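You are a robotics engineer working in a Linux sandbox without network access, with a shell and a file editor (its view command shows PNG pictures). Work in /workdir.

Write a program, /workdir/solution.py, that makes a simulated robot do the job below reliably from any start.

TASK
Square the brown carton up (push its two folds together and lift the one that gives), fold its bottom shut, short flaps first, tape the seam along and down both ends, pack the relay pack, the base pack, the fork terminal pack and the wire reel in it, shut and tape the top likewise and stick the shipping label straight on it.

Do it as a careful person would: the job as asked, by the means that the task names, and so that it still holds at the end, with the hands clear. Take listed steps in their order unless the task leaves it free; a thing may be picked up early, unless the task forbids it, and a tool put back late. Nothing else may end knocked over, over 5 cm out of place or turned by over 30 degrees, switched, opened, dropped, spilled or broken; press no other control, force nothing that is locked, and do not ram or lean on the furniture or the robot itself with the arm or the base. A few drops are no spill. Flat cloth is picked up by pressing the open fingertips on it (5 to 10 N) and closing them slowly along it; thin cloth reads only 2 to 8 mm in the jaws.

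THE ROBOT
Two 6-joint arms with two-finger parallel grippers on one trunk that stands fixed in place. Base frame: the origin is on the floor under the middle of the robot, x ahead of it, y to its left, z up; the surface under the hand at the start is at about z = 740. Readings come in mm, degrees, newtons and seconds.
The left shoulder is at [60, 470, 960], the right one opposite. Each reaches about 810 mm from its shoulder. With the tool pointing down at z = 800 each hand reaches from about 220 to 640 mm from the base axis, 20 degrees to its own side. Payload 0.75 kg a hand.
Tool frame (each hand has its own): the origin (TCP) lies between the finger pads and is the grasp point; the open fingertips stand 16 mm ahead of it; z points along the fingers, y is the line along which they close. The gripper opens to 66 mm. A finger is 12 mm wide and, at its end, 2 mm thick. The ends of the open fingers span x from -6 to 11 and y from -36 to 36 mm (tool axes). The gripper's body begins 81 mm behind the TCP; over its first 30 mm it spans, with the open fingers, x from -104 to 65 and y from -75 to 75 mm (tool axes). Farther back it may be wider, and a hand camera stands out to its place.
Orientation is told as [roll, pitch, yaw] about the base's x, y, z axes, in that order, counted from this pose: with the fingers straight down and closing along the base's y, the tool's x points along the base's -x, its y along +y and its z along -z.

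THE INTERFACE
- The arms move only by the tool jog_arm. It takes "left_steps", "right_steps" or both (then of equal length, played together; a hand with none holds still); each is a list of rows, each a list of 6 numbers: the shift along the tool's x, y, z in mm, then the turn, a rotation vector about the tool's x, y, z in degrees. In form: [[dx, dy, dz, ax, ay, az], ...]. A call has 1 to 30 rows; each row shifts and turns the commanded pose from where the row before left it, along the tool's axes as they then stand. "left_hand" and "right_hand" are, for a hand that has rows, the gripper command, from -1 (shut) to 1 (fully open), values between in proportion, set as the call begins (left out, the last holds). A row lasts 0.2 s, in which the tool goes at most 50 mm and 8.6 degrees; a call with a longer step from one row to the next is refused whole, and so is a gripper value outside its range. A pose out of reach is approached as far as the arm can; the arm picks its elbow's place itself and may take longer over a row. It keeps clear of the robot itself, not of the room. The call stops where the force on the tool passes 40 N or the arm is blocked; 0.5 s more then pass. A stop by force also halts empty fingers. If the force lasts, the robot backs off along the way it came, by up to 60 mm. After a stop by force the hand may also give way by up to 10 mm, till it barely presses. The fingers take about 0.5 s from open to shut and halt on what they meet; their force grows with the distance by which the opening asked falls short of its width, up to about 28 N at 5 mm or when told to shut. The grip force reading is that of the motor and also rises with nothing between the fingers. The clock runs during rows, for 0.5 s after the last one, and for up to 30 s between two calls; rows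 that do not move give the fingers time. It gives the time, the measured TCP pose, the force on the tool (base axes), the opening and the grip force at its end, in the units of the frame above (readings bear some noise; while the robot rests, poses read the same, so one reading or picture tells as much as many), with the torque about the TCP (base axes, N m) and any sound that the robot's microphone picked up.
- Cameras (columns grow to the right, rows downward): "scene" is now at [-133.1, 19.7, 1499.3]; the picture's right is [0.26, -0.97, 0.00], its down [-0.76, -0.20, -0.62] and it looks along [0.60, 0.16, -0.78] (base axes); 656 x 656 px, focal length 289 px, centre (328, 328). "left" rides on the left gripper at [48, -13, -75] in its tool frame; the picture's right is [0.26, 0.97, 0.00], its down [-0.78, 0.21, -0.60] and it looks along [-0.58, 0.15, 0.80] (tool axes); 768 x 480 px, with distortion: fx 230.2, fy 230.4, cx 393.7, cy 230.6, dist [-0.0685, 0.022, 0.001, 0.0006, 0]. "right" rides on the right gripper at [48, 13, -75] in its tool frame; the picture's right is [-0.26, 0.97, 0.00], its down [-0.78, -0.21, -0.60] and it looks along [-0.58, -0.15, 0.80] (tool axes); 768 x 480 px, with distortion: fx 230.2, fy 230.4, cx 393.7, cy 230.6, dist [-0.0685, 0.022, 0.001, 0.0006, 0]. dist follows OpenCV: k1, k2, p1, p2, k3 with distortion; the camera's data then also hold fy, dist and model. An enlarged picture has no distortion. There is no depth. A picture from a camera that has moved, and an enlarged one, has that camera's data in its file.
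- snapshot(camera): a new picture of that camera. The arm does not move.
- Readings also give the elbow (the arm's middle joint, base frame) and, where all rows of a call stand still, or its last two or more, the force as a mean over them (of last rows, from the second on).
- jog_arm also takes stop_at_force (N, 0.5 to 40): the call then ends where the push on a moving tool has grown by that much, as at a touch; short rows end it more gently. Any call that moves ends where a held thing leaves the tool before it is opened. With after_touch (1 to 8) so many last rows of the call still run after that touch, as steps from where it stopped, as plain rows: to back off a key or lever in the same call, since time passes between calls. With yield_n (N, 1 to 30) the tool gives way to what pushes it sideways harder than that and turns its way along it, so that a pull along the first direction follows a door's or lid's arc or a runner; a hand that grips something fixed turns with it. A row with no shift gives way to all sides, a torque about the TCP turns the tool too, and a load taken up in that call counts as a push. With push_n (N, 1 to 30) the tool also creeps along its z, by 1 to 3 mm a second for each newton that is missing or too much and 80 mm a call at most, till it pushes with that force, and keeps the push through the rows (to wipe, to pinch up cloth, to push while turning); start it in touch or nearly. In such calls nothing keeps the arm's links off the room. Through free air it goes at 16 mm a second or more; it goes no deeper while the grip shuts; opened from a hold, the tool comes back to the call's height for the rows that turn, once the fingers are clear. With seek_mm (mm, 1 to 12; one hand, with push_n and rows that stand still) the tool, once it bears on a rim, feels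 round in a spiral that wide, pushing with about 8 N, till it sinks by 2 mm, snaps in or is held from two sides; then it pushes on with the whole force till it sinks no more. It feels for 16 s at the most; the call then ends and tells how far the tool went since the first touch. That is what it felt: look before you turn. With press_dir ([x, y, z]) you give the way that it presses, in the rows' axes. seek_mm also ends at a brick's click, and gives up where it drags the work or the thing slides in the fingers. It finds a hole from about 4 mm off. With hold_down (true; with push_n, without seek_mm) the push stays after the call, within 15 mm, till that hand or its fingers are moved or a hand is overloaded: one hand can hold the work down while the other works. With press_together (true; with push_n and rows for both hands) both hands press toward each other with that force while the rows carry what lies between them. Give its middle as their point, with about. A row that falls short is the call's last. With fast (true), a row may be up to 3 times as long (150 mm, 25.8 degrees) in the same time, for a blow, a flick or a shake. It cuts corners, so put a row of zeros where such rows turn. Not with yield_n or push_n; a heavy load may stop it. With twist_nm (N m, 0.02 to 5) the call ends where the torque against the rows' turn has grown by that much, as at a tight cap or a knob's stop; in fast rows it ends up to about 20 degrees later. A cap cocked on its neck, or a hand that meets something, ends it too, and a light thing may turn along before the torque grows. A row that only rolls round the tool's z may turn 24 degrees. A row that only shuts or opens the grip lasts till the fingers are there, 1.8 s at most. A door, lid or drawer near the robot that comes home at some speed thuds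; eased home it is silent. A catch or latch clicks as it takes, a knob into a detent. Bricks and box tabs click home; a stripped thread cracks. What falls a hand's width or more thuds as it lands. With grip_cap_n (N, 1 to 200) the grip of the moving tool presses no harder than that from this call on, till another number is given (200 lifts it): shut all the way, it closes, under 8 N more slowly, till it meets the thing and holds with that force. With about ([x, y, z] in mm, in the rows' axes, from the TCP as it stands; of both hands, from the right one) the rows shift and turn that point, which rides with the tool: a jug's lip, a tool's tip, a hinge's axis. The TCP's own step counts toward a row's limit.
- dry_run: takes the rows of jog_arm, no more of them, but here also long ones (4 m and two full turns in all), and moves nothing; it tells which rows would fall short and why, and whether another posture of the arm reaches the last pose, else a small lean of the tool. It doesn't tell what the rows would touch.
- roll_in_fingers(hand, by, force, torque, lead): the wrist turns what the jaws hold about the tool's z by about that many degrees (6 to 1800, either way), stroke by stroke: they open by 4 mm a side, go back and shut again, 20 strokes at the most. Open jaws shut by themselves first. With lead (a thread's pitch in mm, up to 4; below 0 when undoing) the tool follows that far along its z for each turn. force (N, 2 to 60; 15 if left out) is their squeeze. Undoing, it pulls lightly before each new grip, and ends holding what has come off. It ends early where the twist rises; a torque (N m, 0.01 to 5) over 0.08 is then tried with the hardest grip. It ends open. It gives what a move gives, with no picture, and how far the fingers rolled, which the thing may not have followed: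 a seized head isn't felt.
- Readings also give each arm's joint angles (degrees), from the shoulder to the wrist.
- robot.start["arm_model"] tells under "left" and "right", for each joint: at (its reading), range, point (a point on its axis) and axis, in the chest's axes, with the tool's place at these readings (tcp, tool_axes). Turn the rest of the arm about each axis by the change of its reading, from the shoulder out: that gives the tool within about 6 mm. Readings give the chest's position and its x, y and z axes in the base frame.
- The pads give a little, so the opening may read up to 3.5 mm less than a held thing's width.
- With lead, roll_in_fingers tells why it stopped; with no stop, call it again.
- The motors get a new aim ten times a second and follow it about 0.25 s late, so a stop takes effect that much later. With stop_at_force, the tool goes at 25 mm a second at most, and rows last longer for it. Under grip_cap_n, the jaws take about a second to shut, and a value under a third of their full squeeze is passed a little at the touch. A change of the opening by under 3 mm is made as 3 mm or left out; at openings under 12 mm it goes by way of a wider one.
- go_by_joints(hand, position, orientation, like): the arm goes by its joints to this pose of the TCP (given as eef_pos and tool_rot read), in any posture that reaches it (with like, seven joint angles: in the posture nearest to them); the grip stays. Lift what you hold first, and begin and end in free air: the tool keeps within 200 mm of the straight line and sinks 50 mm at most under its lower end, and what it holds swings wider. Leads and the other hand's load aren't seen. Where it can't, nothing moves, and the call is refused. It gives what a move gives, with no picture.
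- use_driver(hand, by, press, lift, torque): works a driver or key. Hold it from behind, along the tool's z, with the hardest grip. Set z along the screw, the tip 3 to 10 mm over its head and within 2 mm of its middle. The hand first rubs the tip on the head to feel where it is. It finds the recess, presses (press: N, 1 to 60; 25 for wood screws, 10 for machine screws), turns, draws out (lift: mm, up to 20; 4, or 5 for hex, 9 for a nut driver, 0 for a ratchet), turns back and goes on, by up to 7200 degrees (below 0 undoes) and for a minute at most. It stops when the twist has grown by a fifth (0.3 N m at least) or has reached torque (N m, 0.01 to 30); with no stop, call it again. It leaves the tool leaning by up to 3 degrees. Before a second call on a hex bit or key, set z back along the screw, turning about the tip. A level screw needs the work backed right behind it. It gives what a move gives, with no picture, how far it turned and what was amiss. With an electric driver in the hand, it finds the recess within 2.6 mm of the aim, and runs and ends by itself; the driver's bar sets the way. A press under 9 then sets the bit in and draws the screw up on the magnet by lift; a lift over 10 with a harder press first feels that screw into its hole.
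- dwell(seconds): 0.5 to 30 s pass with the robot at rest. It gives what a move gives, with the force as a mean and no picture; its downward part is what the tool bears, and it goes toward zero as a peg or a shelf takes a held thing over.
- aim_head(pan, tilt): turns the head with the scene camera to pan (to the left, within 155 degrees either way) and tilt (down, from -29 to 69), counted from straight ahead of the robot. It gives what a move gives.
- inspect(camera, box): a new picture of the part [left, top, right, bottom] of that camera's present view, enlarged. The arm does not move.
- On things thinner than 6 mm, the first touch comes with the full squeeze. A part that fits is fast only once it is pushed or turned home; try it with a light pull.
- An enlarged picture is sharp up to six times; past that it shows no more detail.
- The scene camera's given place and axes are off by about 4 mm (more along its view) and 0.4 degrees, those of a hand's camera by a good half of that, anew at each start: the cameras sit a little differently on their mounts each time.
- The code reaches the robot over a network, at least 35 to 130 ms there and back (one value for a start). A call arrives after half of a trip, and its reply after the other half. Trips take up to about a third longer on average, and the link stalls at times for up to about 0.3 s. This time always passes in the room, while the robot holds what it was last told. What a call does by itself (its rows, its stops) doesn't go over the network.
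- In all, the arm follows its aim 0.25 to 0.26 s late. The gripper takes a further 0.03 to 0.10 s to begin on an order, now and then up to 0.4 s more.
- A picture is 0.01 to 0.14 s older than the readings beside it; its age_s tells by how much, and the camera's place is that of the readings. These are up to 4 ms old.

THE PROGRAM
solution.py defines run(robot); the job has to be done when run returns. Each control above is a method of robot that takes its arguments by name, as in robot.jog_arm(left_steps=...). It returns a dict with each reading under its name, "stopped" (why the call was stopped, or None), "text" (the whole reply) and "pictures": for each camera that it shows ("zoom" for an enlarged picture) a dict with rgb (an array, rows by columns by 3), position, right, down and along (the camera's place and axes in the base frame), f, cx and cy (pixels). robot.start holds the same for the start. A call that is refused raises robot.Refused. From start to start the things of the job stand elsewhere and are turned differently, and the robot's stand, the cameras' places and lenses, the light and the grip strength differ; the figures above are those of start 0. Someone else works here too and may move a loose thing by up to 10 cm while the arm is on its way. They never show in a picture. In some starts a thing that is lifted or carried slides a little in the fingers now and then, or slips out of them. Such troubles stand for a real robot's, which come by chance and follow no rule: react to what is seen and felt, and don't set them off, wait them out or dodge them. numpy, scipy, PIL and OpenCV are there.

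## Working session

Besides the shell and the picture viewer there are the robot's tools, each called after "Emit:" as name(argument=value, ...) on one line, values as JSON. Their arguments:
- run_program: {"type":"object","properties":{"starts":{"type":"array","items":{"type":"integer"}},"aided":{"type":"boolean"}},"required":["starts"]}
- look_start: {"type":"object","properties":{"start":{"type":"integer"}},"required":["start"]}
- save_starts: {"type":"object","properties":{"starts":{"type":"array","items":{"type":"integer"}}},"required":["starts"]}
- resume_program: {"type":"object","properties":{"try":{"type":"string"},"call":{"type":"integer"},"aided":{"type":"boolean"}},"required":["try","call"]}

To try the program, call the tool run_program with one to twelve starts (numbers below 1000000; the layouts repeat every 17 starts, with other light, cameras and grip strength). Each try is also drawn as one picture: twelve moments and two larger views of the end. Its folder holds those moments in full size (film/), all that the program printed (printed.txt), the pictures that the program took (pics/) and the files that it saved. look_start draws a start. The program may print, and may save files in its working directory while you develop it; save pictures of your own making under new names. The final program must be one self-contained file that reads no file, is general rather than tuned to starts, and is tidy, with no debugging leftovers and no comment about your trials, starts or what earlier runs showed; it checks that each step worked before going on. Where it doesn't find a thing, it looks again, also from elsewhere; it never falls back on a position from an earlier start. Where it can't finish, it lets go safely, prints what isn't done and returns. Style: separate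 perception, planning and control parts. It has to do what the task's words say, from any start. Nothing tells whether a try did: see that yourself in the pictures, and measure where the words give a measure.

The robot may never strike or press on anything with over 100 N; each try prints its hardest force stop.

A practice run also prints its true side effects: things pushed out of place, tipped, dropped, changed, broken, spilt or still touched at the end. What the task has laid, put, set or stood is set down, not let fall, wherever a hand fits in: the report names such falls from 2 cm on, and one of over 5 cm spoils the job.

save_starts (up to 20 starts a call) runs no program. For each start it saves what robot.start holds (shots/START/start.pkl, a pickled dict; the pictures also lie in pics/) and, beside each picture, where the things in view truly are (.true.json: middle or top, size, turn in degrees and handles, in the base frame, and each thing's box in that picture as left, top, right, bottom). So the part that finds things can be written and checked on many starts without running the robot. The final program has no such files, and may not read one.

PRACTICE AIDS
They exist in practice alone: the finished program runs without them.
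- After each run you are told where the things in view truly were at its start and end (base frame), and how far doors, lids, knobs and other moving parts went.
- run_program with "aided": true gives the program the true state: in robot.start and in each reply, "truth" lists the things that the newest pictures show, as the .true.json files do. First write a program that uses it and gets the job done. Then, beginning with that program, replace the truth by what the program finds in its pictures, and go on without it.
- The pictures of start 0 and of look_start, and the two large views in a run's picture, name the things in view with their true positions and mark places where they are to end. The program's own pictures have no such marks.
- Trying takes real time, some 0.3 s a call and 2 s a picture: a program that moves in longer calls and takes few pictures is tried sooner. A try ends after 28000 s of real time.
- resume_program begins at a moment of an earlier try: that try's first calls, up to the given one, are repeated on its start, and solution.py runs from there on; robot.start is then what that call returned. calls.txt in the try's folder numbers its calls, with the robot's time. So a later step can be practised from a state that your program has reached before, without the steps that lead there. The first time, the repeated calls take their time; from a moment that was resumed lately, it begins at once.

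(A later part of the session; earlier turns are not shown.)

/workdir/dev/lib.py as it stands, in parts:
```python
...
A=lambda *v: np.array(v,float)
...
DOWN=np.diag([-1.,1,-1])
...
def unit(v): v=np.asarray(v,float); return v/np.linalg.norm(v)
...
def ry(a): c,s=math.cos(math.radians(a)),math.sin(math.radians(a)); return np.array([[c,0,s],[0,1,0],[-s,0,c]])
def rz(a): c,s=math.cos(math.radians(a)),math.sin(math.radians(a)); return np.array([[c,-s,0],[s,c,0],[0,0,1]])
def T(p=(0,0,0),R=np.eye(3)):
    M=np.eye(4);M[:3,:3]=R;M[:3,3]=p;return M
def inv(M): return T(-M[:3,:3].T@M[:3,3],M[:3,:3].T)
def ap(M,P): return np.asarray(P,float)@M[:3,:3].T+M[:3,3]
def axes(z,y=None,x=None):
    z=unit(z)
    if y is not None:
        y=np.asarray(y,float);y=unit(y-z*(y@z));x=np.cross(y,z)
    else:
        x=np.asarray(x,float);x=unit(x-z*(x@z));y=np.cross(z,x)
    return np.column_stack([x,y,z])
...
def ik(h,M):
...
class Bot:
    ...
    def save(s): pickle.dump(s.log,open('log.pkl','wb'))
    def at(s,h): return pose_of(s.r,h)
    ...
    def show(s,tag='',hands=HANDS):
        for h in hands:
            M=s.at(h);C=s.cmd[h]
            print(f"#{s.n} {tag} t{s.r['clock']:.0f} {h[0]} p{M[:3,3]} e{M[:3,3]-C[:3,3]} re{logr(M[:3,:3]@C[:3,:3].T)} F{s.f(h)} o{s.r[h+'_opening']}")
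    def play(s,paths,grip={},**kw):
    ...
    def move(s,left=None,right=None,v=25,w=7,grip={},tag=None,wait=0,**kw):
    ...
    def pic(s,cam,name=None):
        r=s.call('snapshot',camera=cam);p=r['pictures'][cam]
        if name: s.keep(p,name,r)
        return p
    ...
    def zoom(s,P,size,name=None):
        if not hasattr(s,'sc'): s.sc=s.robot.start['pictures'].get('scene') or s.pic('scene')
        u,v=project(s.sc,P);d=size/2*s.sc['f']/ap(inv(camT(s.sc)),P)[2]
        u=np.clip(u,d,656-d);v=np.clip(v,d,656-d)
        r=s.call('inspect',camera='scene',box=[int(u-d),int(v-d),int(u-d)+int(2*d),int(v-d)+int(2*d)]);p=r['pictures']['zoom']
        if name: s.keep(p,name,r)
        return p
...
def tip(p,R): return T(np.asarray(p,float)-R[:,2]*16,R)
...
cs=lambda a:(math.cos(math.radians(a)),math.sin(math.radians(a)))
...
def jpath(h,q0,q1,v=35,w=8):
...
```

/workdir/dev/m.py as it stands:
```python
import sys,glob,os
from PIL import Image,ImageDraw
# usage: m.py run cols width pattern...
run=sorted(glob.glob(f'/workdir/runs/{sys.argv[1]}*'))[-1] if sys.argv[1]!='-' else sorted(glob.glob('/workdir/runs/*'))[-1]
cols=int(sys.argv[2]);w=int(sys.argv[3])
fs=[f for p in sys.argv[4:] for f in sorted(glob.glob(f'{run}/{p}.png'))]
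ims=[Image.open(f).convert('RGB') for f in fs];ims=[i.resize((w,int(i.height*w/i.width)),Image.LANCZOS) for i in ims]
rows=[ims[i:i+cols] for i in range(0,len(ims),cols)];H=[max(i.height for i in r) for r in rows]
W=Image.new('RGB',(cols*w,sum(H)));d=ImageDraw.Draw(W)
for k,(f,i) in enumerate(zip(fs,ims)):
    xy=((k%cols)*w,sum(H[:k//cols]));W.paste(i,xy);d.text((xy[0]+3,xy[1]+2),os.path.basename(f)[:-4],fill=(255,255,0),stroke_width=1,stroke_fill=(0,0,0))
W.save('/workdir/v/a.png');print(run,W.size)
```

View /workdir/v/a.png

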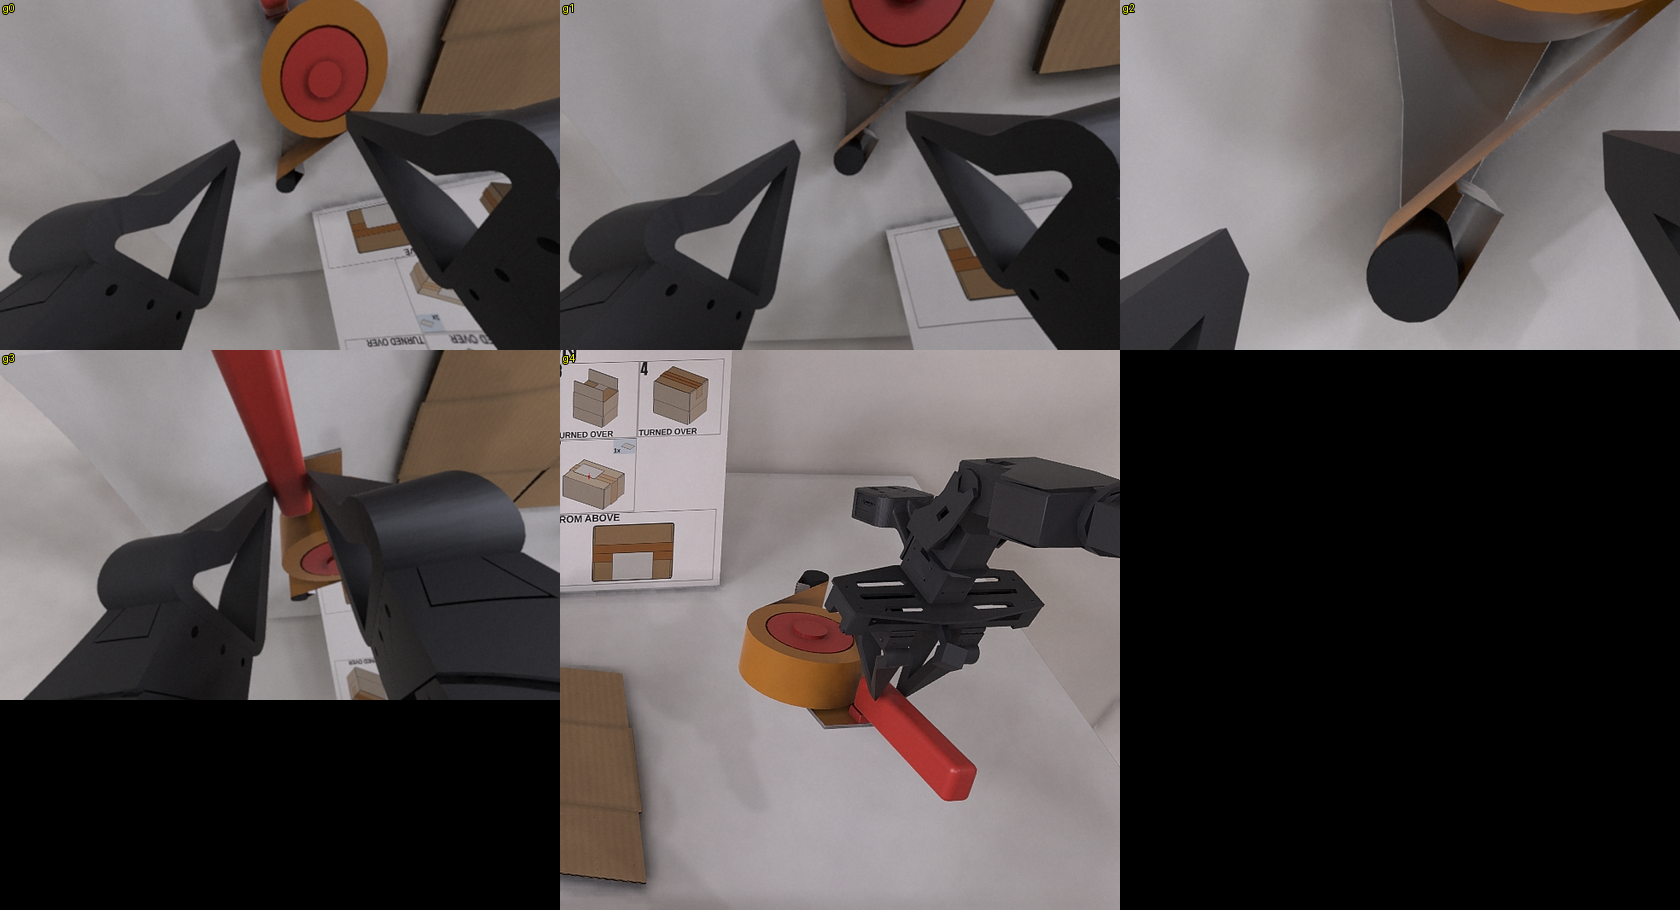

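```bash
cd /workdir; cat >> dev/lib.py <<'EOF'
ROLLER=A(141.5,-52,0)
def gunpose(P,d,phi):
    c,s=cs(phi);d=unit(d);u=-Z*c+d*s;v=-Z*s-d*c;R=np.column_stack([u,v,np.cross(u,v)]);return T(P-R@ROLLER,R)
EOF
cd dev; cat > t.py <<'EOF'
from lib import *
for flip in (0,180):
  for tilt in (0,30):
    H=T((-55,-17,0),ry(-tilt)@DOWN@rz(flip))
    print('flip',flip,'tilt',tilt,'pick',[ik('right',T(c,rz(y))@H)[0] for c,y in (((472,-420,769),3),((421,-537,769),18),((570,-647,769),-1))])
    for az in (180,150):
      d=A(*cs(az),0);c=A(400,-50,0)
      for s,z,phi in ((-122,790,20),(-110,853,-10),(0,853,-30),(110,853,-55),(122,770,-55),(122,770,-20)):
        M=gunpose(c+d*s+Z*z,d,phi)@H;print('   ',az,s,z,phi,M[:3,3],ik('right',M)[:1])
EOF
python3 t.py
```

```text
flip 0 tilt 0 pick [array([  4.8,  24.5, 118.5,   0. ,  37. ,   1.8]), array([-17.7,  21.1, 125.3,   0. ,  33.6, -35.7]), array([-23. ,  42.8,  82. ,   0. ,  55.3, -22. ])]
    180 -122 790 20 [622.1 -50.  962.7] [array([ 21.4,  73.7,  20.9,  91.8,  68.7, 105. ])]
    180 -110 853 -10 [ 510.3  -50.  1052.6] [array([ 26.1,  36. ,  76.6, 100.6,  66.1,  55.1])]
    180 0 853 -30 [ 332.1  -50.  1040.7] [array([ 39. ,  12.9, 118.5, 118.2,  61.8,  11.4])]
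    180 110 853 -55 [149.1 -50.  994.4] [array([ 68. ,   5.2, 144.6, 154.9,  62.1, -42.6])]
    180 122 770 -55 [137.1 -50.  911.4] [array([ 70.7,  25. , 144.9, 160.4,  80.5, -51.6])]
    180 122 770 -20 [243.7 -50.  966.6] [array([ 50.2,  16.7, 134.7, 136.5,  68.5,  -0.8])]
    150 -122 790 20 [ 592.3 -161.   962.7] [array([ 17.4,  37.4,  94.4, 125.9,  56.6,  57.2])]
    150 -110 853 -10 [ 495.6 -105.2 1052.6] [array([ 29.7,  16.9, 109.2, 135.3,  45.8,  24.6])]
    150 0 853 -30 [ 341.2  -16.  1040.7] [array([ 57.2,  10.6, 122.1, 175.8,  42.7, -26.9])]
    150 110 853 -55 [182.7  75.4 994.4] [array([  86.5,   22.4,  114.8, -145.8,   52.6,  -77.4])]
    150 122 770 -55 [172.3  81.4 911.4] [array([  88.1,   35.8,  113.1, -148. ,   62.9,  -70.8])]
    150 122 770 -20 [264.6  28.2 966.6] [array([  72.1,   22.8,  122.6, -165.3,   56.3,  -28.3])]
flip 0 tilt 30 pick [array([   5.5,   19.3,  140.4, -172.6,    9.8,  174.9]), array([ -30.9,   19. ,  141.3,   92.5,   22.2, -137.5]), array([-28.3,  33.7, 107.7,  50. ,  17.4, -72.7])]
    180 -122 790 20 [622.1 -50.  962.7] []
    180 -110 853 -10 [ 510.3  -50.  1052.6] [array([29.7, 29.9, 67.7, 59.3, 55.6, 90.3])]
    180 0 853 -30 [ 332.1  -50.  1040.7] [array([ 48. ,   0.6, 115.5,  85.4,  23.2,  49.4])]
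    180 110 853 -55 [149.1 -50.  994.4] [array([  88.3,   -4.7,  139.7, -137.4,   34.6,  -88.7])]
    180 122 770 -55 [137.1 -50.  911.4] [array([  91.1,   12.1,  143.1, -147.1,   51.6,  -72.6])]
    180 122 770 -20 [243.7 -50.  966.6] [array([ 58.8,   0.8, 130.6, 123.1,  21.1,  22.5])]
    150 -122 790 20 [ 592.3 -161.   962.7] [array([ 16.6,  34.7,  78.1,  71.9,  49.1, 105.9])]
    150 -110 853 -10 [ 495.6 -105.2 1052.6] [array([ 33.8,  11.1,  96.7,  54.3,  22. , 105.9])]
    150 0 853 -30 [ 341.2  -16.  1040.7] [array([  65.3,    5.8,  108.9,  -82.5,   19.4, -122. ])]
    150 110 853 -55 [182.7  75.4 994.4] [array([  94.5,   25. ,   96. ,  -90.2,   55.9, -122.1])]
    150 122 770 -55 [172.3  81.4 911.4] [array([  95.8,   35.4,   96.7,  -96.7,   57.6, -109. ])]
    150 122 770 -20 [264.6  28.2 966.6] [array([  76.4,   14.4,  111.3, -100.5,   24.5,  -87.5])]
flip 180 tilt 0 pick [array([   4.8,   24.5,  118.5,    0. ,   37. , -178.2]), array([-17.7,  21.1, 125.3,   0. ,  33.6, 144.3]), array([-23. ,  42.8,  82. ,   0. ,  55.3, 158. ])]
    180 -122 790 20 [622.1 -50.  962.7] [array([ 21.4,  73.7,  20.9,  91.8,  68.7, -75. ])]
    180 -110 853 -10 [ 510.3  -50.  1052.6] [array([  26.1,   36. ,   76.6,  100.6,   66.1, -124.9])]
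    180 0 853 -30 [ 332.1  -50.  1040.7] [array([  39. ,   12.9,  118.5,  118.2,   61.8, -168.6])]
    180 110 853 -55 [149.1 -50.  994.4] [array([ 68. ,   5.2, 144.6, 154.9,  62.1, 137.4])]
    180 122 770 -55 [137.1 -50.  911.4] [array([ 70.7,  25. , 144.9, 160.4,  80.5, 128.4])]
    180 122 770 -20 [243.7 -50.  966.6] [array([ 50.2,  16.7, 134.7, 136.5,  68.5, 179.2])]
    150 -122 790 20 [ 592.3 -161.   962.7] [array([  17.4,   37.4,   94.4,  125.9,   56.6, -122.8])]
    150 -110 853 -10 [ 495.6 -105.2 1052.6] [array([  29.7,   16.9,  109.2,  135.3,   45.8, -155.4])]
    150 0 853 -30 [ 341.2  -16.  1040.7] [array([ 57.2,  10.6, 122.1, 175.8,  42.7, 153.1])]
    150 110 853 -55 [182.7  75.4 994.4] [array([  86.5,   22.4,  114.8, -145.8,   52.6,  102.6])]
    150 122 770 -55 [172.3  81.4 911.4] [array([  88.1,   35.8,  113.1, -148. ,   62.9,  109.2])]
    150 122 770 -20 [264.6  28.2 966.6] [array([  72.1,   22.8,  122.6, -165.3,   56.3,  151.7])]
flip 180 tilt 30 pick [array([   5.5,   19.3,  140.4, -172.6,    9.8,   -5.1]), array([-30.9,  19. , 141.3,  92.5,  22.2,  42.5]), array([-28.3,  33.7, 107.7,  50. ,  17.4, 107.3])]
    180 -122 790 20 [622.1 -50.  962.7] []
    180 -110 853 -10 [ 510.3  -50.  1052.6] [array([ 29.7,  29.9,  67.7,  59.3,  55.6, -89.7])]
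    180 0 853 -30 [ 332.1  -50.  1040.7] [array([  48. ,    0.6,  115.5,   85.4,   23.2, -130.6])]
    180 110 853 -55 [149.1 -50.  994.4] [array([  88.3,   -4.7,  139.7, -137.4,   34.6,   91.3])]
    180 122 770 -55 [137.1 -50.  911.4] [array([  91.1,   12.1,  143.1, -147.1,   51.6,  107.4])]
    180 122 770 -20 [243.7 -50.  966.6] [array([  58.8,    0.8,  130.6,  123.1,   21.1, -157.5])]
    150 -122 790 20 [ 592.3 -161.   962.7] [array([ 16.6,  34.7,  78.1,  71.9,  49.1, -74.1])]
    150 -110 853 -10 [ 495.6 -105.2 1052.6] [array([ 33.8,  11.1,  96.7,  54.3,  22. , -74.1])]
    150 0 853 -30 [ 341.2  -16.  1040.7] [array([ 65.3,   5.8, 108.9, -82.5,  19.4,  58. ])]
    150 110 853 -55 [182.7  75.4 994.4] [array([ 94.5,  25. ,  96. , -90.2,  55.9,  57.9])]
    150 122 770 -55 [172.3  81.4 911.4] [array([ 95.8,  35.4,  96.7, -96.7,  57.6,  71. ])]
    150 122 770 -20 [264.6  28.2 966.6] [array([  76.4,   14.4,  111.3, -100.5,   24.5,   92.5])]
```

```bash
cd /workdir; cat > solution.py <<'EOF'
import sys; sys.path.insert(0,'/workdir/dev')
from lib import *
def run(robot):
    b=Bot(robot)
    try:
        b.move(right=T((350,-420,1050),DOWN));b.pic('right')
        t=b.truth['red tape gun'];G=T(t['centre'],rz(t['yaw']))
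        H=T((-55,-17,0),DOWN)
        b.move(right=[G@T((0,0,90))@H,G@H],grip={'right':55},v=15,tag='at')
        b.move(grip={'right':0},wait=3,tag='shut')
        b.move(right=G@T((0,0,200))@H,v=10,tag='lift');print(b.truth['red tape gun'],b.r['right_moment'])
        d=A(-1,0,0);g=lambda x,z,phi:gunpose(A(x,-120,z),d,phi)@H
        M=g(530,860,-20)
        b.play({'right':jpath('right',ik('right',b.cmd['right'])[0],ik('right',M)[0],20,5)});b.show('up',['right'])
        RL=axes((0.2,-.7,-.7),x=(0,0,-1))
        b.move(left=[tip((480,30,850),RL),tip((480,30,742),RL)],v=15,tag='pin')
        b.pic('scene');print(b.truth['red tape gun'])
        k=0
        for x,z,phi in ((530,775,-20),(530,758,-20),(490,758,-20),(440,758,-20),(420,790,-20),(410,820,-20),(410,820,0),(410,820,20),(410,860,20)):
            b.move(right=g(x,z,phi),v=5,w=3,tag=f'{x} {z} {phi}');b.zoom(A(460,-120,830),330,f't{k}');k+=1
        print(b.truth['red tape gun'],list(b.truth))
    finally: b.save()
EOF
```

```text
(no output)
```

Emit:
run_program(starts=[10], aided=true)

```text
start 10: the program ran to its end; ended at 52 s after 26 calls; force stops 0; side effects: spares gun is still touched; spares relays is still touched; picture: runs/011_start10/film.png
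truly, at the start (base frame, mm): brown carton middle [475.0, -16.0, 742.0], turned -96.0 degrees; relay pack middle [403.0, 147.0, 759.0], turned -83.0 degrees; brown carton inside top [430.0, -11.0, 818.0], turned -96.0 degrees; base pack middle [348.0, 294.0, 757.0], turned -166.0 degrees; fork terminal pack middle [436.0, 254.0, 755.0], turned -13.0 degrees; wire reel middle [490.0, 353.0, 758.0], turned 61.0 degrees; shipping label middle [575.0, 216.0, 815.0], turned -96.0 degrees; brown carton front bottom flap middle [386.0, -6.0, 742.0], turned to 0.0 degrees (shut 90.0, open 0.0); brown carton left bottom flap middle [394.0, 28.0, 748.0], turned to 0.0 degrees (shut 90.0, open 0.0); brown carton back bottom flap middle [371.0, -156.0, 751.0], turned to 0.0 degrees (shut 90.0, open 0.0); brown carton left wall middle [479.0, 19.0, 748.0], turned to 2.0 degrees (shut 90.0, open 0.0); brown carton back wall middle [459.0, -165.0, 751.0], turned to 178.0 degrees (shut 90.0, open 0.0); label feeder middle [601.0, 214.0, 777.0], turned -96.0 degrees; brown carton left top flap middle [563.0, 10.0, 748.0], turned to 0.0 degrees (shut 90.0, open 0.0); brown carton front top flap middle [563.0, -25.0, 742.0], turned to 0.0 degrees (shut 90.0, open 0.0); brown carton back top flap middle [547.0, -174.0, 751.0], turned to 0.0 degrees (shut 90.0, open 0.0)
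truly, at the end (base frame, mm): brown carton middle [477.0, -19.0, 742.0], turned -96.0 degrees; relay pack middle [404.0, 142.0, 764.0], turned -83.0 degrees; brown carton inside top [432.0, -14.0, 818.0], turned -96.0 degrees; base pack middle [348.0, 294.0, 757.0], turned -166.0 degrees; fork terminal pack middle [436.0, 254.0, 755.0], turned -13.0 degrees; wire reel middle [490.0, 353.0, 758.0], turned 61.0 degrees; shipping label middle [575.0, 216.0, 815.0], turned -96.0 degrees; brown carton left wall middle [480.0, 16.0, 748.0], turned to 2.0 degrees (shut 90.0, open 0.0); red tape gun middle [505.0, -98.0, 956.0], turned 140.0 degrees; brown carton left bottom flap middle [396.0, 25.0, 748.0], turned to 0.0 degrees (shut 90.0, open 0.0); brown carton left top flap middle [565.0, 7.0, 748.0], turned to 0.0 degrees (shut 90.0, open 0.0); brown carton front bottom flap middle [388.0, -9.0, 742.0], turned to 0.0 degrees (shut 90.0, open 0.0); brown carton front top flap middle [565.0, -28.0, 742.0], turned to 0.0 degrees (shut 90.0, open 0.0); brown carton back wall middle [460.0, -168.0, 751.0], turned to 178.0 degrees (shut 90.0, open 0.0); brown carton back bottom flap middle [372.0, -158.0, 751.0], turned to 0.0 degrees (shut 90.0, open 0.0); brown carton back top flap middle [549.0, -178.0, 751.0], turned to 0.4 degrees (shut 90.0, open 0.0)
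truly, parts that move: brown carton front bottom flap turns from 90 (shut) to 0 (open) degrees: 0 at the start, 0 to 0 on the way, 0 at the end; brown carton left bottom flap turns from 90 (shut) to 0 (open) degrees: 0 at the start, 0 to 0 on the way, 0 at the end; brown carton back bottom flap turns from 90 (shut) to 0 (open) degrees: 0 at the start, 0 to 0 on the way, 0 at the end; brown carton left wall turns from 90 (shut) to 0 (open) degrees: 2 at the start, 2 to 2 on the way, 2 at the end; brown carton back wall turns from 90 (shut) to 0 (open) degrees: 178 at the start, 178 to 178 on the way, 178 at the end; brown carton left top flap turns from 90 (shut) to 0 (open) degrees: 0 at the start, 0 to 0 on the way, 0 at the end; brown carton front top flap turns from 90 (shut) to 0 (open) degrees: 0 at the start, 0 to 0 on the way, 0 at the end; brown carton back top flap turns from 90 (shut) to 0 (open) degrees: 0 at the start, 0 to 0.4 on the way, 0.4 at the end
#3 at t8 r p[ 420.5 -436.3  772.8] e[2.5 3.6 3.8] re[ 1.4 -0.5 -0.4] F[ 1.1 -0.8  3.3] o55.0
#4 shut t10 r p[ 420.2 -436.3  772. ] e[2.2 3.6 3. ] re[ 1.3 -0.6 -0.3] F[ 2.6 -1.   4.3] o21.9
#5 lift t14 r p[ 411.  -437.7  954.7] e[ -7.    2.2 -14.3] re[1.  2.4 0.3] F[ 0.9  0.1 -9.5] o21.6
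{'name': 'red tape gun', 'centre': [461.0, -415.0, 931.0], 'size': [307.0, 125.0, 58.0], 'yaw': 5.0, 'tilt': 21, 'foot_top_z': [846.0, 1015.0], 'handles': [[376.0, -441.0, 964.0]], 'n': 5} [-0.04, 0.2, 0.06]
#6 up t20 r p[ 492.2 -123.3 1049. ] e[-3.5 -3.3 -7.6] re[-1.1  0.7  0.1] F[-10.5  -5.6  -2.9] o21.6
#7 pin t26 l p[482.   37.3 770.4] e[ 5.2 -3.8 17.3] re[-0.9 -0.5  0.3] F[-7.2  6.  17.4] o66.0
{'name': 'red tape gun', 'centre': [530.0, -100.0, 1008.0], 'size': [307.0, 125.0, 58.0], 'yaw': 44.0, 'tilt': 107, 'foot_top_z': [841.0, 1175.0], 'handles': [[483.0, -130.0, 1085.0]], 'n': 8}
#9 530 775 -20 t30 r p[ 495.7 -121.6  969.4] e[ 0.  -1.6 -2.2] re[-0.5  0.8  0.1] F[ 0.5 -1.1  1.2] o21.6
#11 530 758 -20 t32 r p[ 495.1 -121.   953.1] e[-0.6 -1.  -1.5] re[-0.5  0.7  0. ] F[1.4 0.9 0. ] o21.6
#13 490 758 -20 t35 r p[ 459.3 -121.6  951. ] e[ 3.6 -1.6 -3.6] re[ 0.4  0.7 -0.3] F[10.5  2.5 -5.3] o21.6
#15 440 758 -20 t38 r p[ 409.8 -121.8  950.7] e[ 4.1 -1.8 -3.9] re[ 0.2  0.7 -0.4] F[ 9.   2.  -5.4] o21.6
#17 420 790 -20 t40 r p[ 386.8 -121.1  976.2] e[  1.1  -1.1 -10.4] re[-0.5  1.3  0. ] F[  9.4   2.9 -11.9] o21.6
#19 410 820 -20 t42 r p[ 377.2 -120.8 1006.3] e[  1.5  -0.8 -10.3] re[-0.5  1.3  0. ] F[  9.2   2.9 -10.2] o21.6
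#21 410 820 0 t46 r p[ 439.7 -120.2 1011.1] e[-5.3 -0.2 -5.4] re[-0.6  0.5  0.4] F[-8.5 -2.8 -0.6] o21.6
#23 410 820 20 t50 r p[ 504.4 -119.3  987.8] e[-5.7  0.7 -4.9] re[-0.4  0.6  0.4] F[-11.9  -3.5  -1.1] o21.6
#25 410 860 20 t52 r p[ 506.8 -118.8 1008.9] e[ -3.3   1.2 -23.8] re[-1.   2.3  0.3] F[ -0.6   1.3 -11.6] o21.6
{'name': 'red tape gun', 'centre': [505.0, -98.0, 956.0], 'size': [307.0, 125.0, 58.0], 'yaw': 140.0, 'tilt': 106, 'foot_top_z': [789.0, 1123.0], 'handles': [[521.0, -126.0, 1045.0]], 'n': 26} ['brown carton', 'relay pack', 'brown carton inside', 'base pack', 'fork terminal pack', 'wire reel', 'shipping label', 'brown carton front bottom flap', 'brown carton left bottom flap', 'brown carton back bottom flap', 'brown carton left wall', 'brown carton back wall', 'label feeder', 'brown carton left top flap', 'brown carton front top flap', 'brown carton back top flap', 'red tape gun', 'brown carton right bottom flap']
```

```bash
cd /workdir; python3 dev/m.py - 3 500 't?'
```

```text
/workdir/runs/011_start10 (1500, 1500)
```

View /workdir/v/a.png

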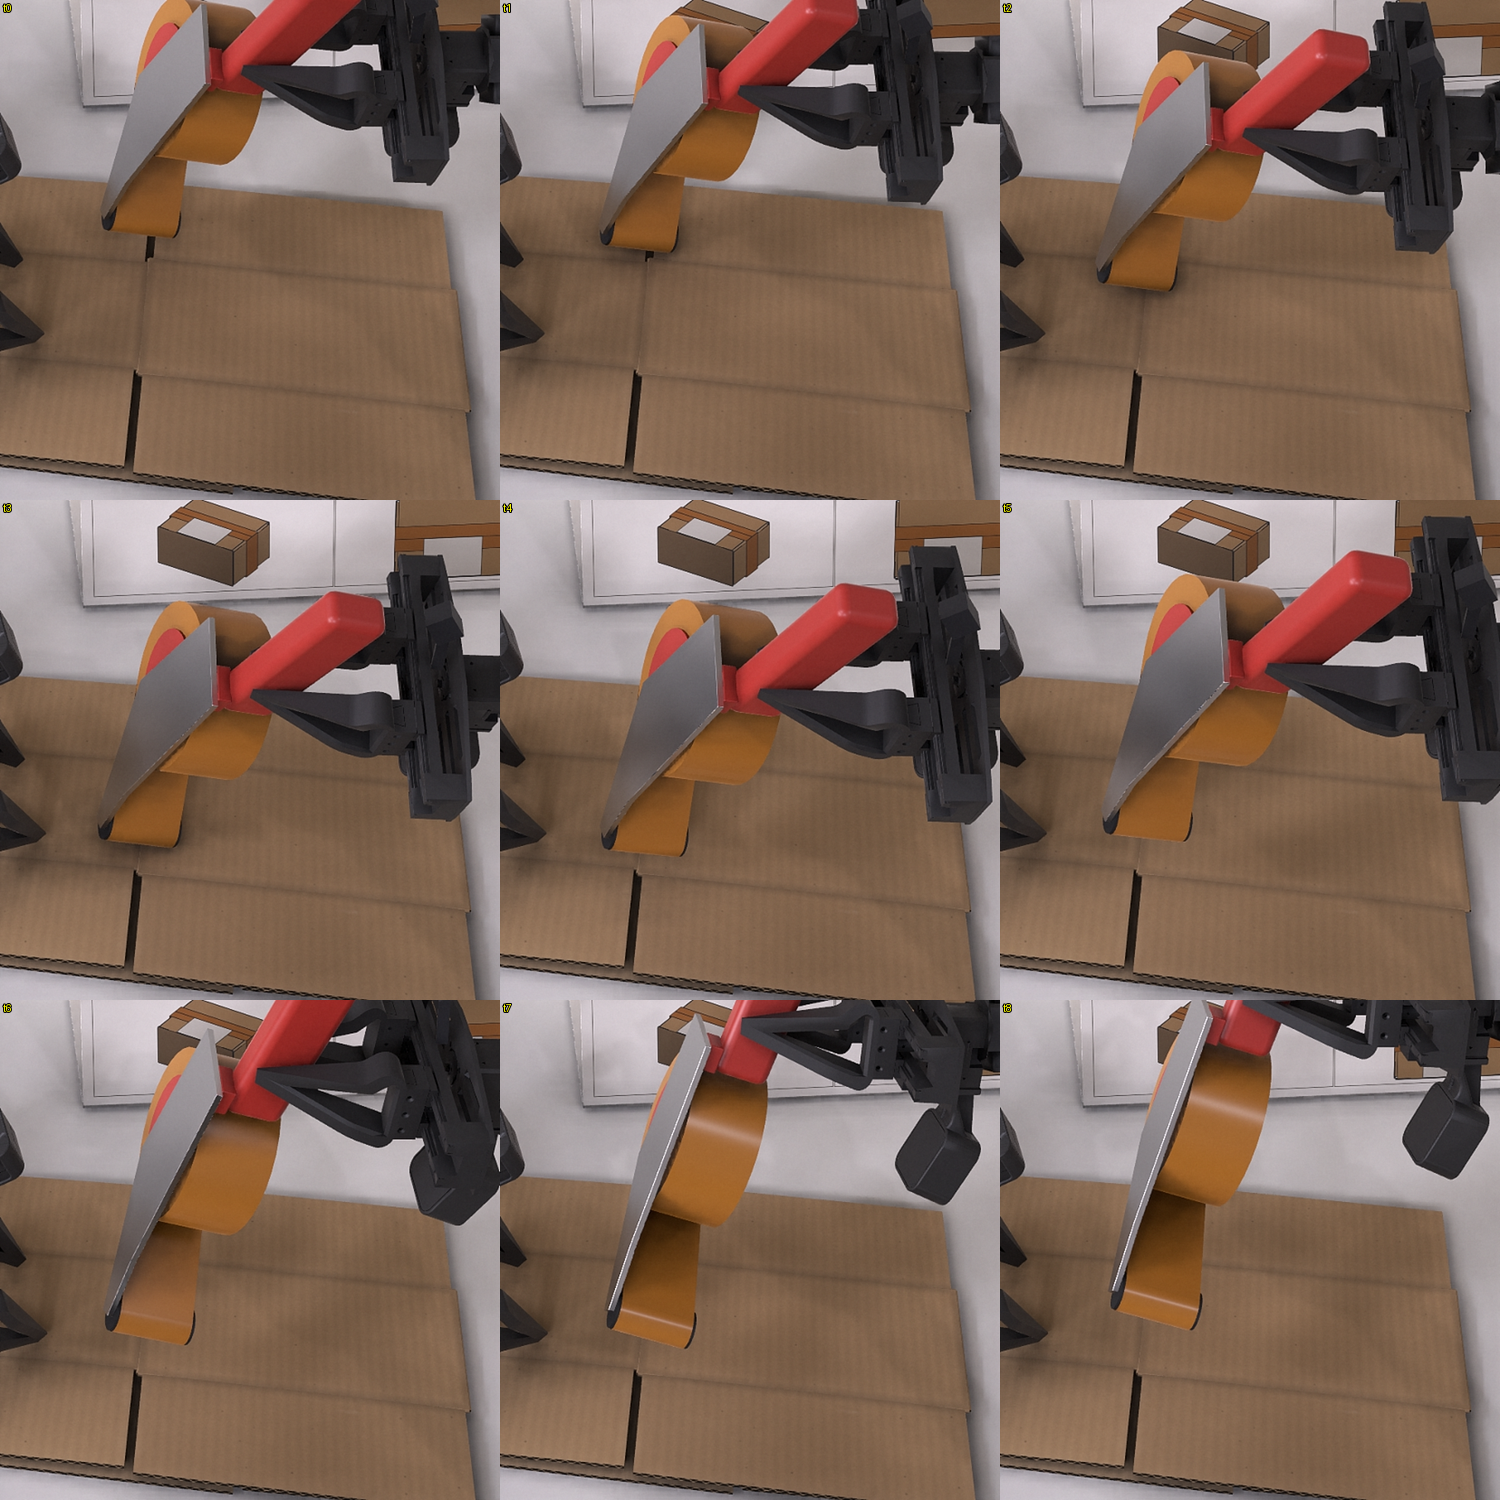

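```bash
cd /workdir; cat > solution.py <<'EOF'
import sys; sys.path.insert(0,'/workdir/dev')
from lib import *
def run(robot):
    b=Bot(robot)
    try:
        b.move(right=T((350,-520,1050),DOWN));b.pic('right')
        for u,z,tilt in ((-46,0,0),(-46,-9,0),(-44,-6,20),(-46,-8,35),(-48,-8,48)):
            t=b.truth['red tape gun'];G=T(t['centre'],rz(t['yaw']))
            H=T((u,-17,z),ry(-tilt)@DOWN)
            print('GRIP',u,z,tilt,ik('right',G@H)[0])
            b.move(right=[G@T((0,0,70))@H,G@H],grip={'right':55},v=15)
            b.move(grip={'right':0},wait=3,tag='shut')
            def rep():
                t=b.truth['red tape gun'];E=b.at('right')@inv(H);d=A(*t['handles'][0])-t['centre']
                print('   gun pitch %.1f hand pitch %.1f tilt %d'%(math.degrees(math.asin(d[2]/95)),-math.degrees(math.asin(E[2,0])),t['tilt']),b.r['right_moment'],b.r['right_grasp_force'])
            rep()
            b.move(right=G@T((0,0,120))@H,v=10);rep()
            b.move(right=[G@T((0,0,170))@H,G@T((0,0,120))@H]*3,v=49.9);rep()
            b.move(right=G@T((0,0,2))@H,v=10)
            b.move(grip={'right':55},wait=2);b.move(right=G@T((0,0,70))@H)
    finally: b.save()
EOF
```

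```text
(no output)
```

Emit:
run_program(starts=[3], aided=true)

```text
start 3: the program ran to its end; ended at 83 s after 37 calls; force stops 1, the hardest at 40 N; side effects: none; picture: runs/012_start3/film.png
truly, at the start (base frame, mm): brown carton middle [380.0, -163.0, 742.0], turned -78.0 degrees; relay pack middle [371.0, 99.0, 759.0], turned 137.0 degrees; brown carton inside top [336.0, -173.0, 818.0], turned -78.0 degrees; base pack middle [404.0, 235.0, 757.0], turned -19.0 degrees; fork terminal pack middle [476.0, 25.0, 755.0], turned -6.0 degrees; wire reel middle [504.0, 302.0, 758.0], turned -151.0 degrees; shipping label middle [600.0, 140.0, 815.0], turned -70.0 degrees; brown carton left bottom flap middle [289.0, -147.0, 748.0], turned to 0.0 degrees (shut 90.0, open 0.0); brown carton left wall middle [373.0, -129.0, 748.0], turned to 2.0 degrees (shut 90.0, open 0.0); brown carton front bottom flap middle [293.0, -182.0, 742.0], turned to 0.0 degrees (shut 90.0, open 0.0); brown carton left top flap middle [456.0, -111.0, 748.0], turned to 0.0 degrees (shut 90.0, open 0.0); brown carton front top flap middle [467.0, -145.0, 742.0], turned to 0.0 degrees (shut 90.0, open 0.0); brown carton back bottom flap middle [324.0, -328.0, 751.0], turned to 0.0 degrees (shut 90.0, open 0.0); brown carton back wall middle [411.0, -310.0, 751.0], turned to 178.0 degrees (shut 90.0, open 0.0); brown carton back top flap middle [498.0, -292.0, 751.0], turned to 0.0 degrees (shut 90.0, open 0.0); label feeder middle [624.0, 149.0, 777.0], turned -70.0 degrees
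truly, at the end (base frame, mm): brown carton middle [380.0, -163.0, 742.0], turned -78.0 degrees; relay pack middle [371.0, 99.0, 759.0], turned 137.0 degrees; brown carton inside top [336.0, -173.0, 818.0], turned -78.0 degrees; base pack middle [404.0, 235.0, 757.0], turned -19.0 degrees; fork terminal pack middle [476.0, 25.0, 755.0], turned -6.0 degrees; wire reel middle [504.0, 302.0, 758.0], turned -151.0 degrees; shipping label middle [600.0, 140.0, 815.0], turned -70.0 degrees; red tape gun middle [532.0, -557.0, 769.0], turned -31.0 degrees; brown carton back wall middle [411.0, -310.0, 751.0], turned to 178.0 degrees (shut 90.0, open 0.0); brown carton back top flap middle [498.0, -292.0, 751.0], turned to 0.0 degrees (shut 90.0, open 0.0); brown carton back bottom flap middle [324.0, -328.0, 751.0], turned to 0.0 degrees (shut 90.0, open 0.0); brown carton front top flap middle [467.0, -145.0, 742.0], turned to 0.0 degrees (shut 90.0, open 0.0); brown carton left wall middle [373.0, -129.0, 748.0], turned to 2.0 degrees (shut 90.0, open 0.0); label feeder middle [624.0, 149.0, 777.0], turned -70.0 degrees; brown carton left top flap middle [456.0, -111.0, 748.0], turned to 0.0 degrees (shut 90.0, open 0.0); brown carton front bottom flap middle [293.0, -182.0, 742.0], turned to 0.0 degrees (shut 90.0, open 0.0)
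truly, parts that move: brown carton left bottom flap turns from 90 (shut) to 0 (open) degrees: 0 at the start, 0 to 0 on the way, 0 at the end; brown carton left wall turns from 90 (shut) to 0 (open) degrees: 2 at the start, 2 to 2 on the way, 2 at the end; brown carton front bottom flap turns from 90 (shut) to 0 (open) degrees: 0 at the start, 0 to 0 on the way, 0 at the end; brown carton left top flap turns from 90 (shut) to 0 (open) degrees: 0 at the start, 0 to 0 on the way, 0 at the end; brown carton front top flap turns from 90 (shut) to 0 (open) degrees: 0 at the start, 0 to 0 on the way, 0 at the end; brown carton back bottom flap turns from 90 (shut) to 0 (open) degrees: 0 at the start, 0 to 0 on the way, 0 at the end; brown carton back wall turns from 90 (shut) to 0 (open) degrees: 178 at the start, 178 to 178 on the way, 178 at the end; brown carton back top flap turns from 90 (shut) to 0 (open) degrees: 0 at the start, 0 to 0 on the way, 0 at the end
GRIP -46 0 0 [-7.3 33.9 99.8  0.  46.3  0.7]
#4 shut t10 r p[ 490.2 -521.1  770.1] e[0.1 4.3 1.1] re[ 1.2 -0.3 -0.1] F[-2.9 -0.6  5.3] o22.5
   gun pitch 0.0 hand pitch -0.1 tilt 0 [-0.1, 0.08, 0.04] 22.9
   gun pitch 28.3 hand pitch 2.9 tilt 30 [-0.05, 0.12, 0.11] 23.3
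   gun pitch 35.4 hand pitch 0.1 tilt 38 [-0.14, -0.04, 0.02] 23.1
GRIP -46 -9 0 [-6.9 35.2 99.6  0.  45.3  5.1]
#11 shut t25 r p[ 491.2 -518.1  759.4] e[-0.3  4.  -0.6] re[ 1.3 -0.1 -0. ] F[ 4.9 -2.2  5.8] o22.2
   gun pitch 0.0 hand pitch 0.2 tilt 0 [-0.1, 0.31, 0.04] 23.2
   gun pitch 29.7 hand pitch 2.9 tilt 31 [-0.05, 0.09, 0.03] 22.7
   gun pitch 35.4 hand pitch 0.8 tilt 37 [-0.06, 0.29, 0.09] 22.7
GRIP -44 -6 20 [ -4.6  28.4 116.3 -14.1  16.1  24.3]
#18 shut t41 r p[ 494.7 -513.4  765.1] e[1.7 4.8 2.1] re[ 0.8 -0.2  0. ] F[ 1.3 -2.   4.5] o23.1
   gun pitch 0.0 hand pitch -0.0 tilt 0 [-0.03, 0.13, 0.09] 22.5
   gun pitch 19.7 hand pitch 3.1 tilt 22 [-0.03, 0.17, -0.01] 23.3
   gun pitch 18.4 hand pitch 1.2 tilt 20 [-0.03, 0.45, 0.09] 23.2
GRIP -46 -8 35 [  -1.5   28.1  126.8 -126.7   13.8  143.7]
#25 shut t56 r p[ 487.1 -511.4  762.7] e[-0.9  8.   1.7] re[ 1.1 -0.2  0.3] F[-0.9  0.2  5.2] o23.1
   gun pitch 0.0 hand pitch 0.2 tilt 0 [0.21, -0.03, 0.16] 23.5
   gun pitch 6.6 hand pitch 2.9 tilt 7 [0.03, 0.19, -0.05] 23.0
   gun pitch 4.8 hand pitch 1.1 tilt 6 [-0.05, 0.49, -0.05] 23.3
GRIP -48 -8 48 [   1.5   31.6  133.1 -144.5   34.9  168.2]
  ! 31 ['stopped in row 7 (right hand): the force on the tool passed its limit at 40 N (the readings are from after the stop); the commanded pose is now the measured one']
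#32 shut t72 r p[ 479.4 -518.7  768.3] e[-0.2  0.6 -0.1] re[-0.1  0.4  0.2] F[0.6 0.6 1.7] o21.9
   gun pitch -6.0 hand pitch 0.8 tilt 6 [0.02, 0.46, -0.01] 22.9
   gun pitch -3.0 hand pitch 2.4 tilt 4 [-0.02, 0.25, -0.11] 23.0
   gun pitch -4.8 hand pitch 0.8 tilt 5 [0.15, 0.37, 0.11] 22.5
```

```bash
cd /workdir; cat > solution.py <<'EOF'
import sys; sys.path.insert(0,'/workdir/dev')
from lib import *
def run(robot):
    b=Bot(robot)
    try:
        b.move(right=T((350,-420,1050),DOWN));b.pic('right')
        t=b.truth['red tape gun'];G=T(t['centre'],rz(t['yaw']))
        H0=T((-46,-17,-8),DOWN);H=T((-46,-17,-8),ry(-39)@DOWN)
        b.move(right=[G@T((0,0,90))@H0,G@H0],grip={'right':55},v=15,tag='at')
        b.move(grip={'right':0},wait=6,tag='shut',grip_cap_n=14)
        b.move(right=G@T((0,0,220))@H0,v=10,tag='lift');print(b.truth['red tape gun'],b.r['right_moment'])
        b.move(grip={'right':0},wait=3,tag='shut',grip_cap_n=200);b.pic('right','h')
        d=A(*cs(160),0);g=lambda s,z,phi:gunpose(A(500,-170,z)+d*s,d,phi)@H
        M=g(0,860,-20);print(ik('right',M))
        b.play({'right':jpath('right',ik('right',b.cmd['right'])[0],ik('right',M)[0],20,5)});b.show('up',['right'])
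        RL=axes((0.0,-.6,-.8),x=(0,0,-1))
        b.move(left=[tip((480,40,850),RL),tip((480,40,746),RL)],v=15,tag='pin')
        b.pic('scene');print(b.truth['red tape gun'],(b.at('right')@inv(H))[:3,3],ap(b.at('right')@inv(H),(-94,-17,0)))
        k=0
        for s,z,phi in ((0,770,-20),(0,752,-20),(40,752,-20),(90,752,-20),(110,790,-20),(120,820,-20),(120,820,10),(120,820,35),(120,860,35)):
            b.move(right=g(s,z,phi),v=5,w=3,tag=f'{s} {z} {phi}');b.zoom(A(440,-150,810),300,f't{k}');k+=1;print(b.truth['red tape gun']['foot_top_z'],b.r['right_moment'])
    finally: b.save()
EOF
```

```text
(no output)
```

Emit:
run_program(starts=[10], aided=true)

```text
start 10: the program ran to its end; ended at 59 s after 28 calls; force stops 0; side effects: spares carton left is still touched; spares gun is still touched; picture: runs/013_start10/film.png
truly, at the start (base frame, mm): brown carton middle [475.0, -16.0, 742.0], turned -96.0 degrees; relay pack middle [403.0, 147.0, 759.0], turned -83.0 degrees; brown carton inside top [430.0, -11.0, 818.0], turned -96.0 degrees; base pack middle [348.0, 294.0, 757.0], turned -166.0 degrees; fork terminal pack middle [436.0, 254.0, 755.0], turned -13.0 degrees; wire reel middle [490.0, 353.0, 758.0], turned 61.0 degrees; shipping label middle [575.0, 216.0, 815.0], turned -96.0 degrees; brown carton front bottom flap middle [386.0, -6.0, 742.0], turned to 0.0 degrees (shut 90.0, open 0.0); brown carton left bottom flap middle [394.0, 28.0, 748.0], turned to 0.0 degrees (shut 90.0, open 0.0); brown carton back bottom flap middle [371.0, -156.0, 751.0], turned to 0.0 degrees (shut 90.0, open 0.0); brown carton left wall middle [479.0, 19.0, 748.0], turned to 2.0 degrees (shut 90.0, open 0.0); brown carton back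 wall middle [459.0, -165.0, 751.0], turned to 178.0 degrees (shut 90.0, open 0.0); label feeder middle [601.0, 214.0, 777.0], turned -96.0 degrees; brown carton left top flap middle [563.0, 10.0, 748.0], turned to 0.0 degrees (shut 90.0, open 0.0); brown carton front top flap middle [563.0, -25.0, 742.0], turned to 0.0 degrees (shut 90.0, open 0.0); brown carton back top flap middle [547.0, -174.0, 751.0], turned to 0.0 degrees (shut 90.0, open 0.0)
truly, at the end (base frame, mm): brown carton middle [478.0, -20.0, 742.0], turned -96.0 degrees; relay pack middle [403.0, 147.0, 759.0], turned -83.0 degrees; brown carton inside top [433.0, -15.0, 818.0], turned -96.0 degrees; base pack middle [348.0, 294.0, 757.0], turned -166.0 degrees; fork terminal pack middle [436.0, 254.0, 755.0], turned -13.0 degrees; wire reel middle [490.0, 353.0, 758.0], turned 61.0 degrees; shipping label middle [575.0, 216.0, 815.0], turned -96.0 degrees; brown carton left wall middle [481.0, 15.0, 748.0], turned to 2.0 degrees (shut 90.0, open 0.0); red tape gun middle [497.0, -173.0, 920.0], turned 167.0 degrees; brown carton left bottom flap middle [397.0, 24.0, 748.0], turned to 0.0 degrees (shut 90.0, open 0.0); brown carton left top flap middle [566.0, 6.0, 748.0], turned to 0.0 degrees (shut 90.0, open 0.0); brown carton front bottom flap middle [389.0, -11.0, 742.0], turned to 0.0 degrees (shut 90.0, open 0.0); brown carton front top flap middle [566.0, -29.0, 742.0], turned to 0.0 degrees (shut 90.0, open 0.0); label feeder middle [601.0, 214.0, 777.0], turned -96.0 degrees; brown carton back wall middle [462.0, -169.0, 751.0], turned to 178.0 degrees (shut 90.0, open 0.0); brown carton back top flap middle [550.0, -178.0, 751.0], turned to 0.0 degrees (shut 90.0, open 0.0)
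truly, parts that move: brown carton front bottom flap turns from 90 (shut) to 0 (open) degrees: 0 at the start, 0 to 0 on the way, 0 at the end; brown carton left bottom flap turns from 90 (shut) to 0 (open) degrees: 0 at the start, 0 to 0 on the way, 0 at the end; brown carton back bottom flap turns from 90 (shut) to 0 (open) degrees: 0 at the start, 0 to 0 on the way, 0 at the end; brown carton left wall turns from 90 (shut) to 0 (open) degrees: 2 at the start, 2 to 2 on the way, 2 at the end; brown carton back wall turns from 90 (shut) to 0 (open) degrees: 178 at the start, 178 to 178 on the way, 178 at the end; brown carton left top flap turns from 90 (shut) to 0 (open) degrees: 0 at the start, 0 to 0 on the way, 0 at the end; brown carton front top flap turns from 90 (shut) to 0 (open) degrees: 0 at the start, 0 to 0 on the way, 0 at the end; brown carton back top flap turns from 90 (shut) to 0 (open) degrees: 0 at the start, 0 to 0 on the way, 0 at the end
#3 at t9 r p[ 428.8 -435.4  763.1] e[1.8 4.  2.1] re[ 1.2 -0.3 -0.4] F[ 1.1 -0.7  3.2] o55.0
#4 shut t12 r p[ 428.2 -435.7  762. ] e[1.2 3.7 1. ] re[ 1.1 -0.4 -0.3] F[ 1.5 -1.4  2.9] o22.3
#5 lift t17 r p[ 421.4 -437.3  964. ] e[ -5.6   2.1 -17. ] re[0.9 2.4 0.2] F[  1.4   0.5 -10.4] o22.1
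{'name': 'red tape gun', 'centre': [461.0, -415.0, 936.0], 'size': [307.0, 125.0, 58.0], 'yaw': 6.0, 'tilt': 41, 'foot_top_z': [812.0, 1059.0], 'handles': [[393.0, -440.0, 997.0]], 'n': 5} [-0.03, 0.15, 0.07]
#6 shut t19 r p[ 421.5 -438.   966.5] e[ -5.5   1.4 -14.5] re[1.  2.3 0.1] F[-0.7 -0.4 -8.7] o21.6
[array([ 30.3,   4.6, 102.4,  43.4,  28.8, 100.4]), array([  30.3,    4.6,  102.4, -136.6,  -28.8,  -79.6])]
#8 up t25 r p[ 472.3 -154.4 1043.3] e[-1.1 -2.6 -4.9] re[0.1 0.8 0.2] F[ 3.5  2.  -0.2] o21.6
#9 pin t31 l p[485.2  50.3 769.7] e[ 5.2  0.7 10.9] re[-0.3 -0.   0.3] F[-9.8  8.1 11.7] o66.0
{'name': 'red tape gun', 'centre': [502.0, -172.0, 997.0], 'size': [307.0, 125.0, 58.0], 'yaw': -29.0, 'tilt': 85, 'foot_top_z': [830.0, 1165.0], 'handles': [[458.0, -153.0, 1080.0]], 'n': 10} [ 498.2 -173.  1004. ] [ 454.6 -156.7 1087.4]
#11 0 770 -20 t35 r p[ 472.3 -153.9  957.8] e[-1.1 -2.1 -0.4] re[ 0.8  0.5 -0.3] F[1.3 0.2 2.3] o21.6
[749.0, 1083.0] [0.1, 0.24, 0.07]
#13 0 752 -20 t37 r p[ 476.9 -151.1  955.4] e[ 3.5  0.7 15.2] re[ 1.9 -1.1 -0.3] F[-0.6 -1.2  8.3] o21.6
[749.0, 1081.0] [-0.07, 0.08, 0.04]
#15 40 752 -20 t39 r p[ 444.3 -139.8  953.8] e[ 8.5 -1.7 13.6] re[ 1.4 -1.7 -0.5] F[6.7 2.9 5.5] o21.9
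[749.0, 1081.0] [0.0, -0.47, 0.0]
#17 90 752 -20 t42 r p[ 396.6 -121.6  952.9] e[ 7.8 -0.6 12.7] re[ 1.4 -1.6 -0.3] F[5.9 2.9 3.7] o21.9
[749.0, 1081.0] [0.0, -0.51, -0.01]
#19 110 790 -20 t45 r p[ 369.6 -118.2  964.6] e[ -0.4  -4.  -13.6] re[-0.6  1.4 -0.4] F[ 5.3  5.2 -6.3] o21.6
[754.0, 1088.0] [0.07, 0.12, 0.04]
#21 120 820 -20 t47 r p[ 358.7 -117.2  989.2] e[ -1.9  -6.4 -19. ] re[-1.3  1.9 -0.4] F[ 0.5  1.6 -9.1] o21.6
[776.0, 1111.0] [0.16, -0.04, -0.03]
#23 120 820 10 t52 r p[ 446.8 -147.4  991. ] e[-6.2 -3.  -7.6] re[-0.2  0.3  0.5] F[-10.2  -4.6  -4.5] o21.6
[775.0, 1101.0] [-0.11, -0.17, 0.06]
#25 120 820 35 t56 r p[ 514.2 -169.9  945.7] e[-3.8 -1.9 -7.8] re[-0.4  0.2  0.6] F[-13.3  -2.8  -2.8] o21.6
[734.0, 1058.0] [-0.23, -0.3, 0.0]
#27 120 860 35 t59 r p[ 514.4 -169.4  970.3] e[ -3.6  -1.4 -23.2] re[-0.4  2.1  0.5] F[  1.6   1.5 -10.7] o21.6
[759.0, 1081.0] [0.12, -0.23, -0.1]
```

```bash
cd /workdir; python3 dev/m.py - 5 380 't?' h
```

```text
/workdir/runs/013_start10 (1900, 760)
```

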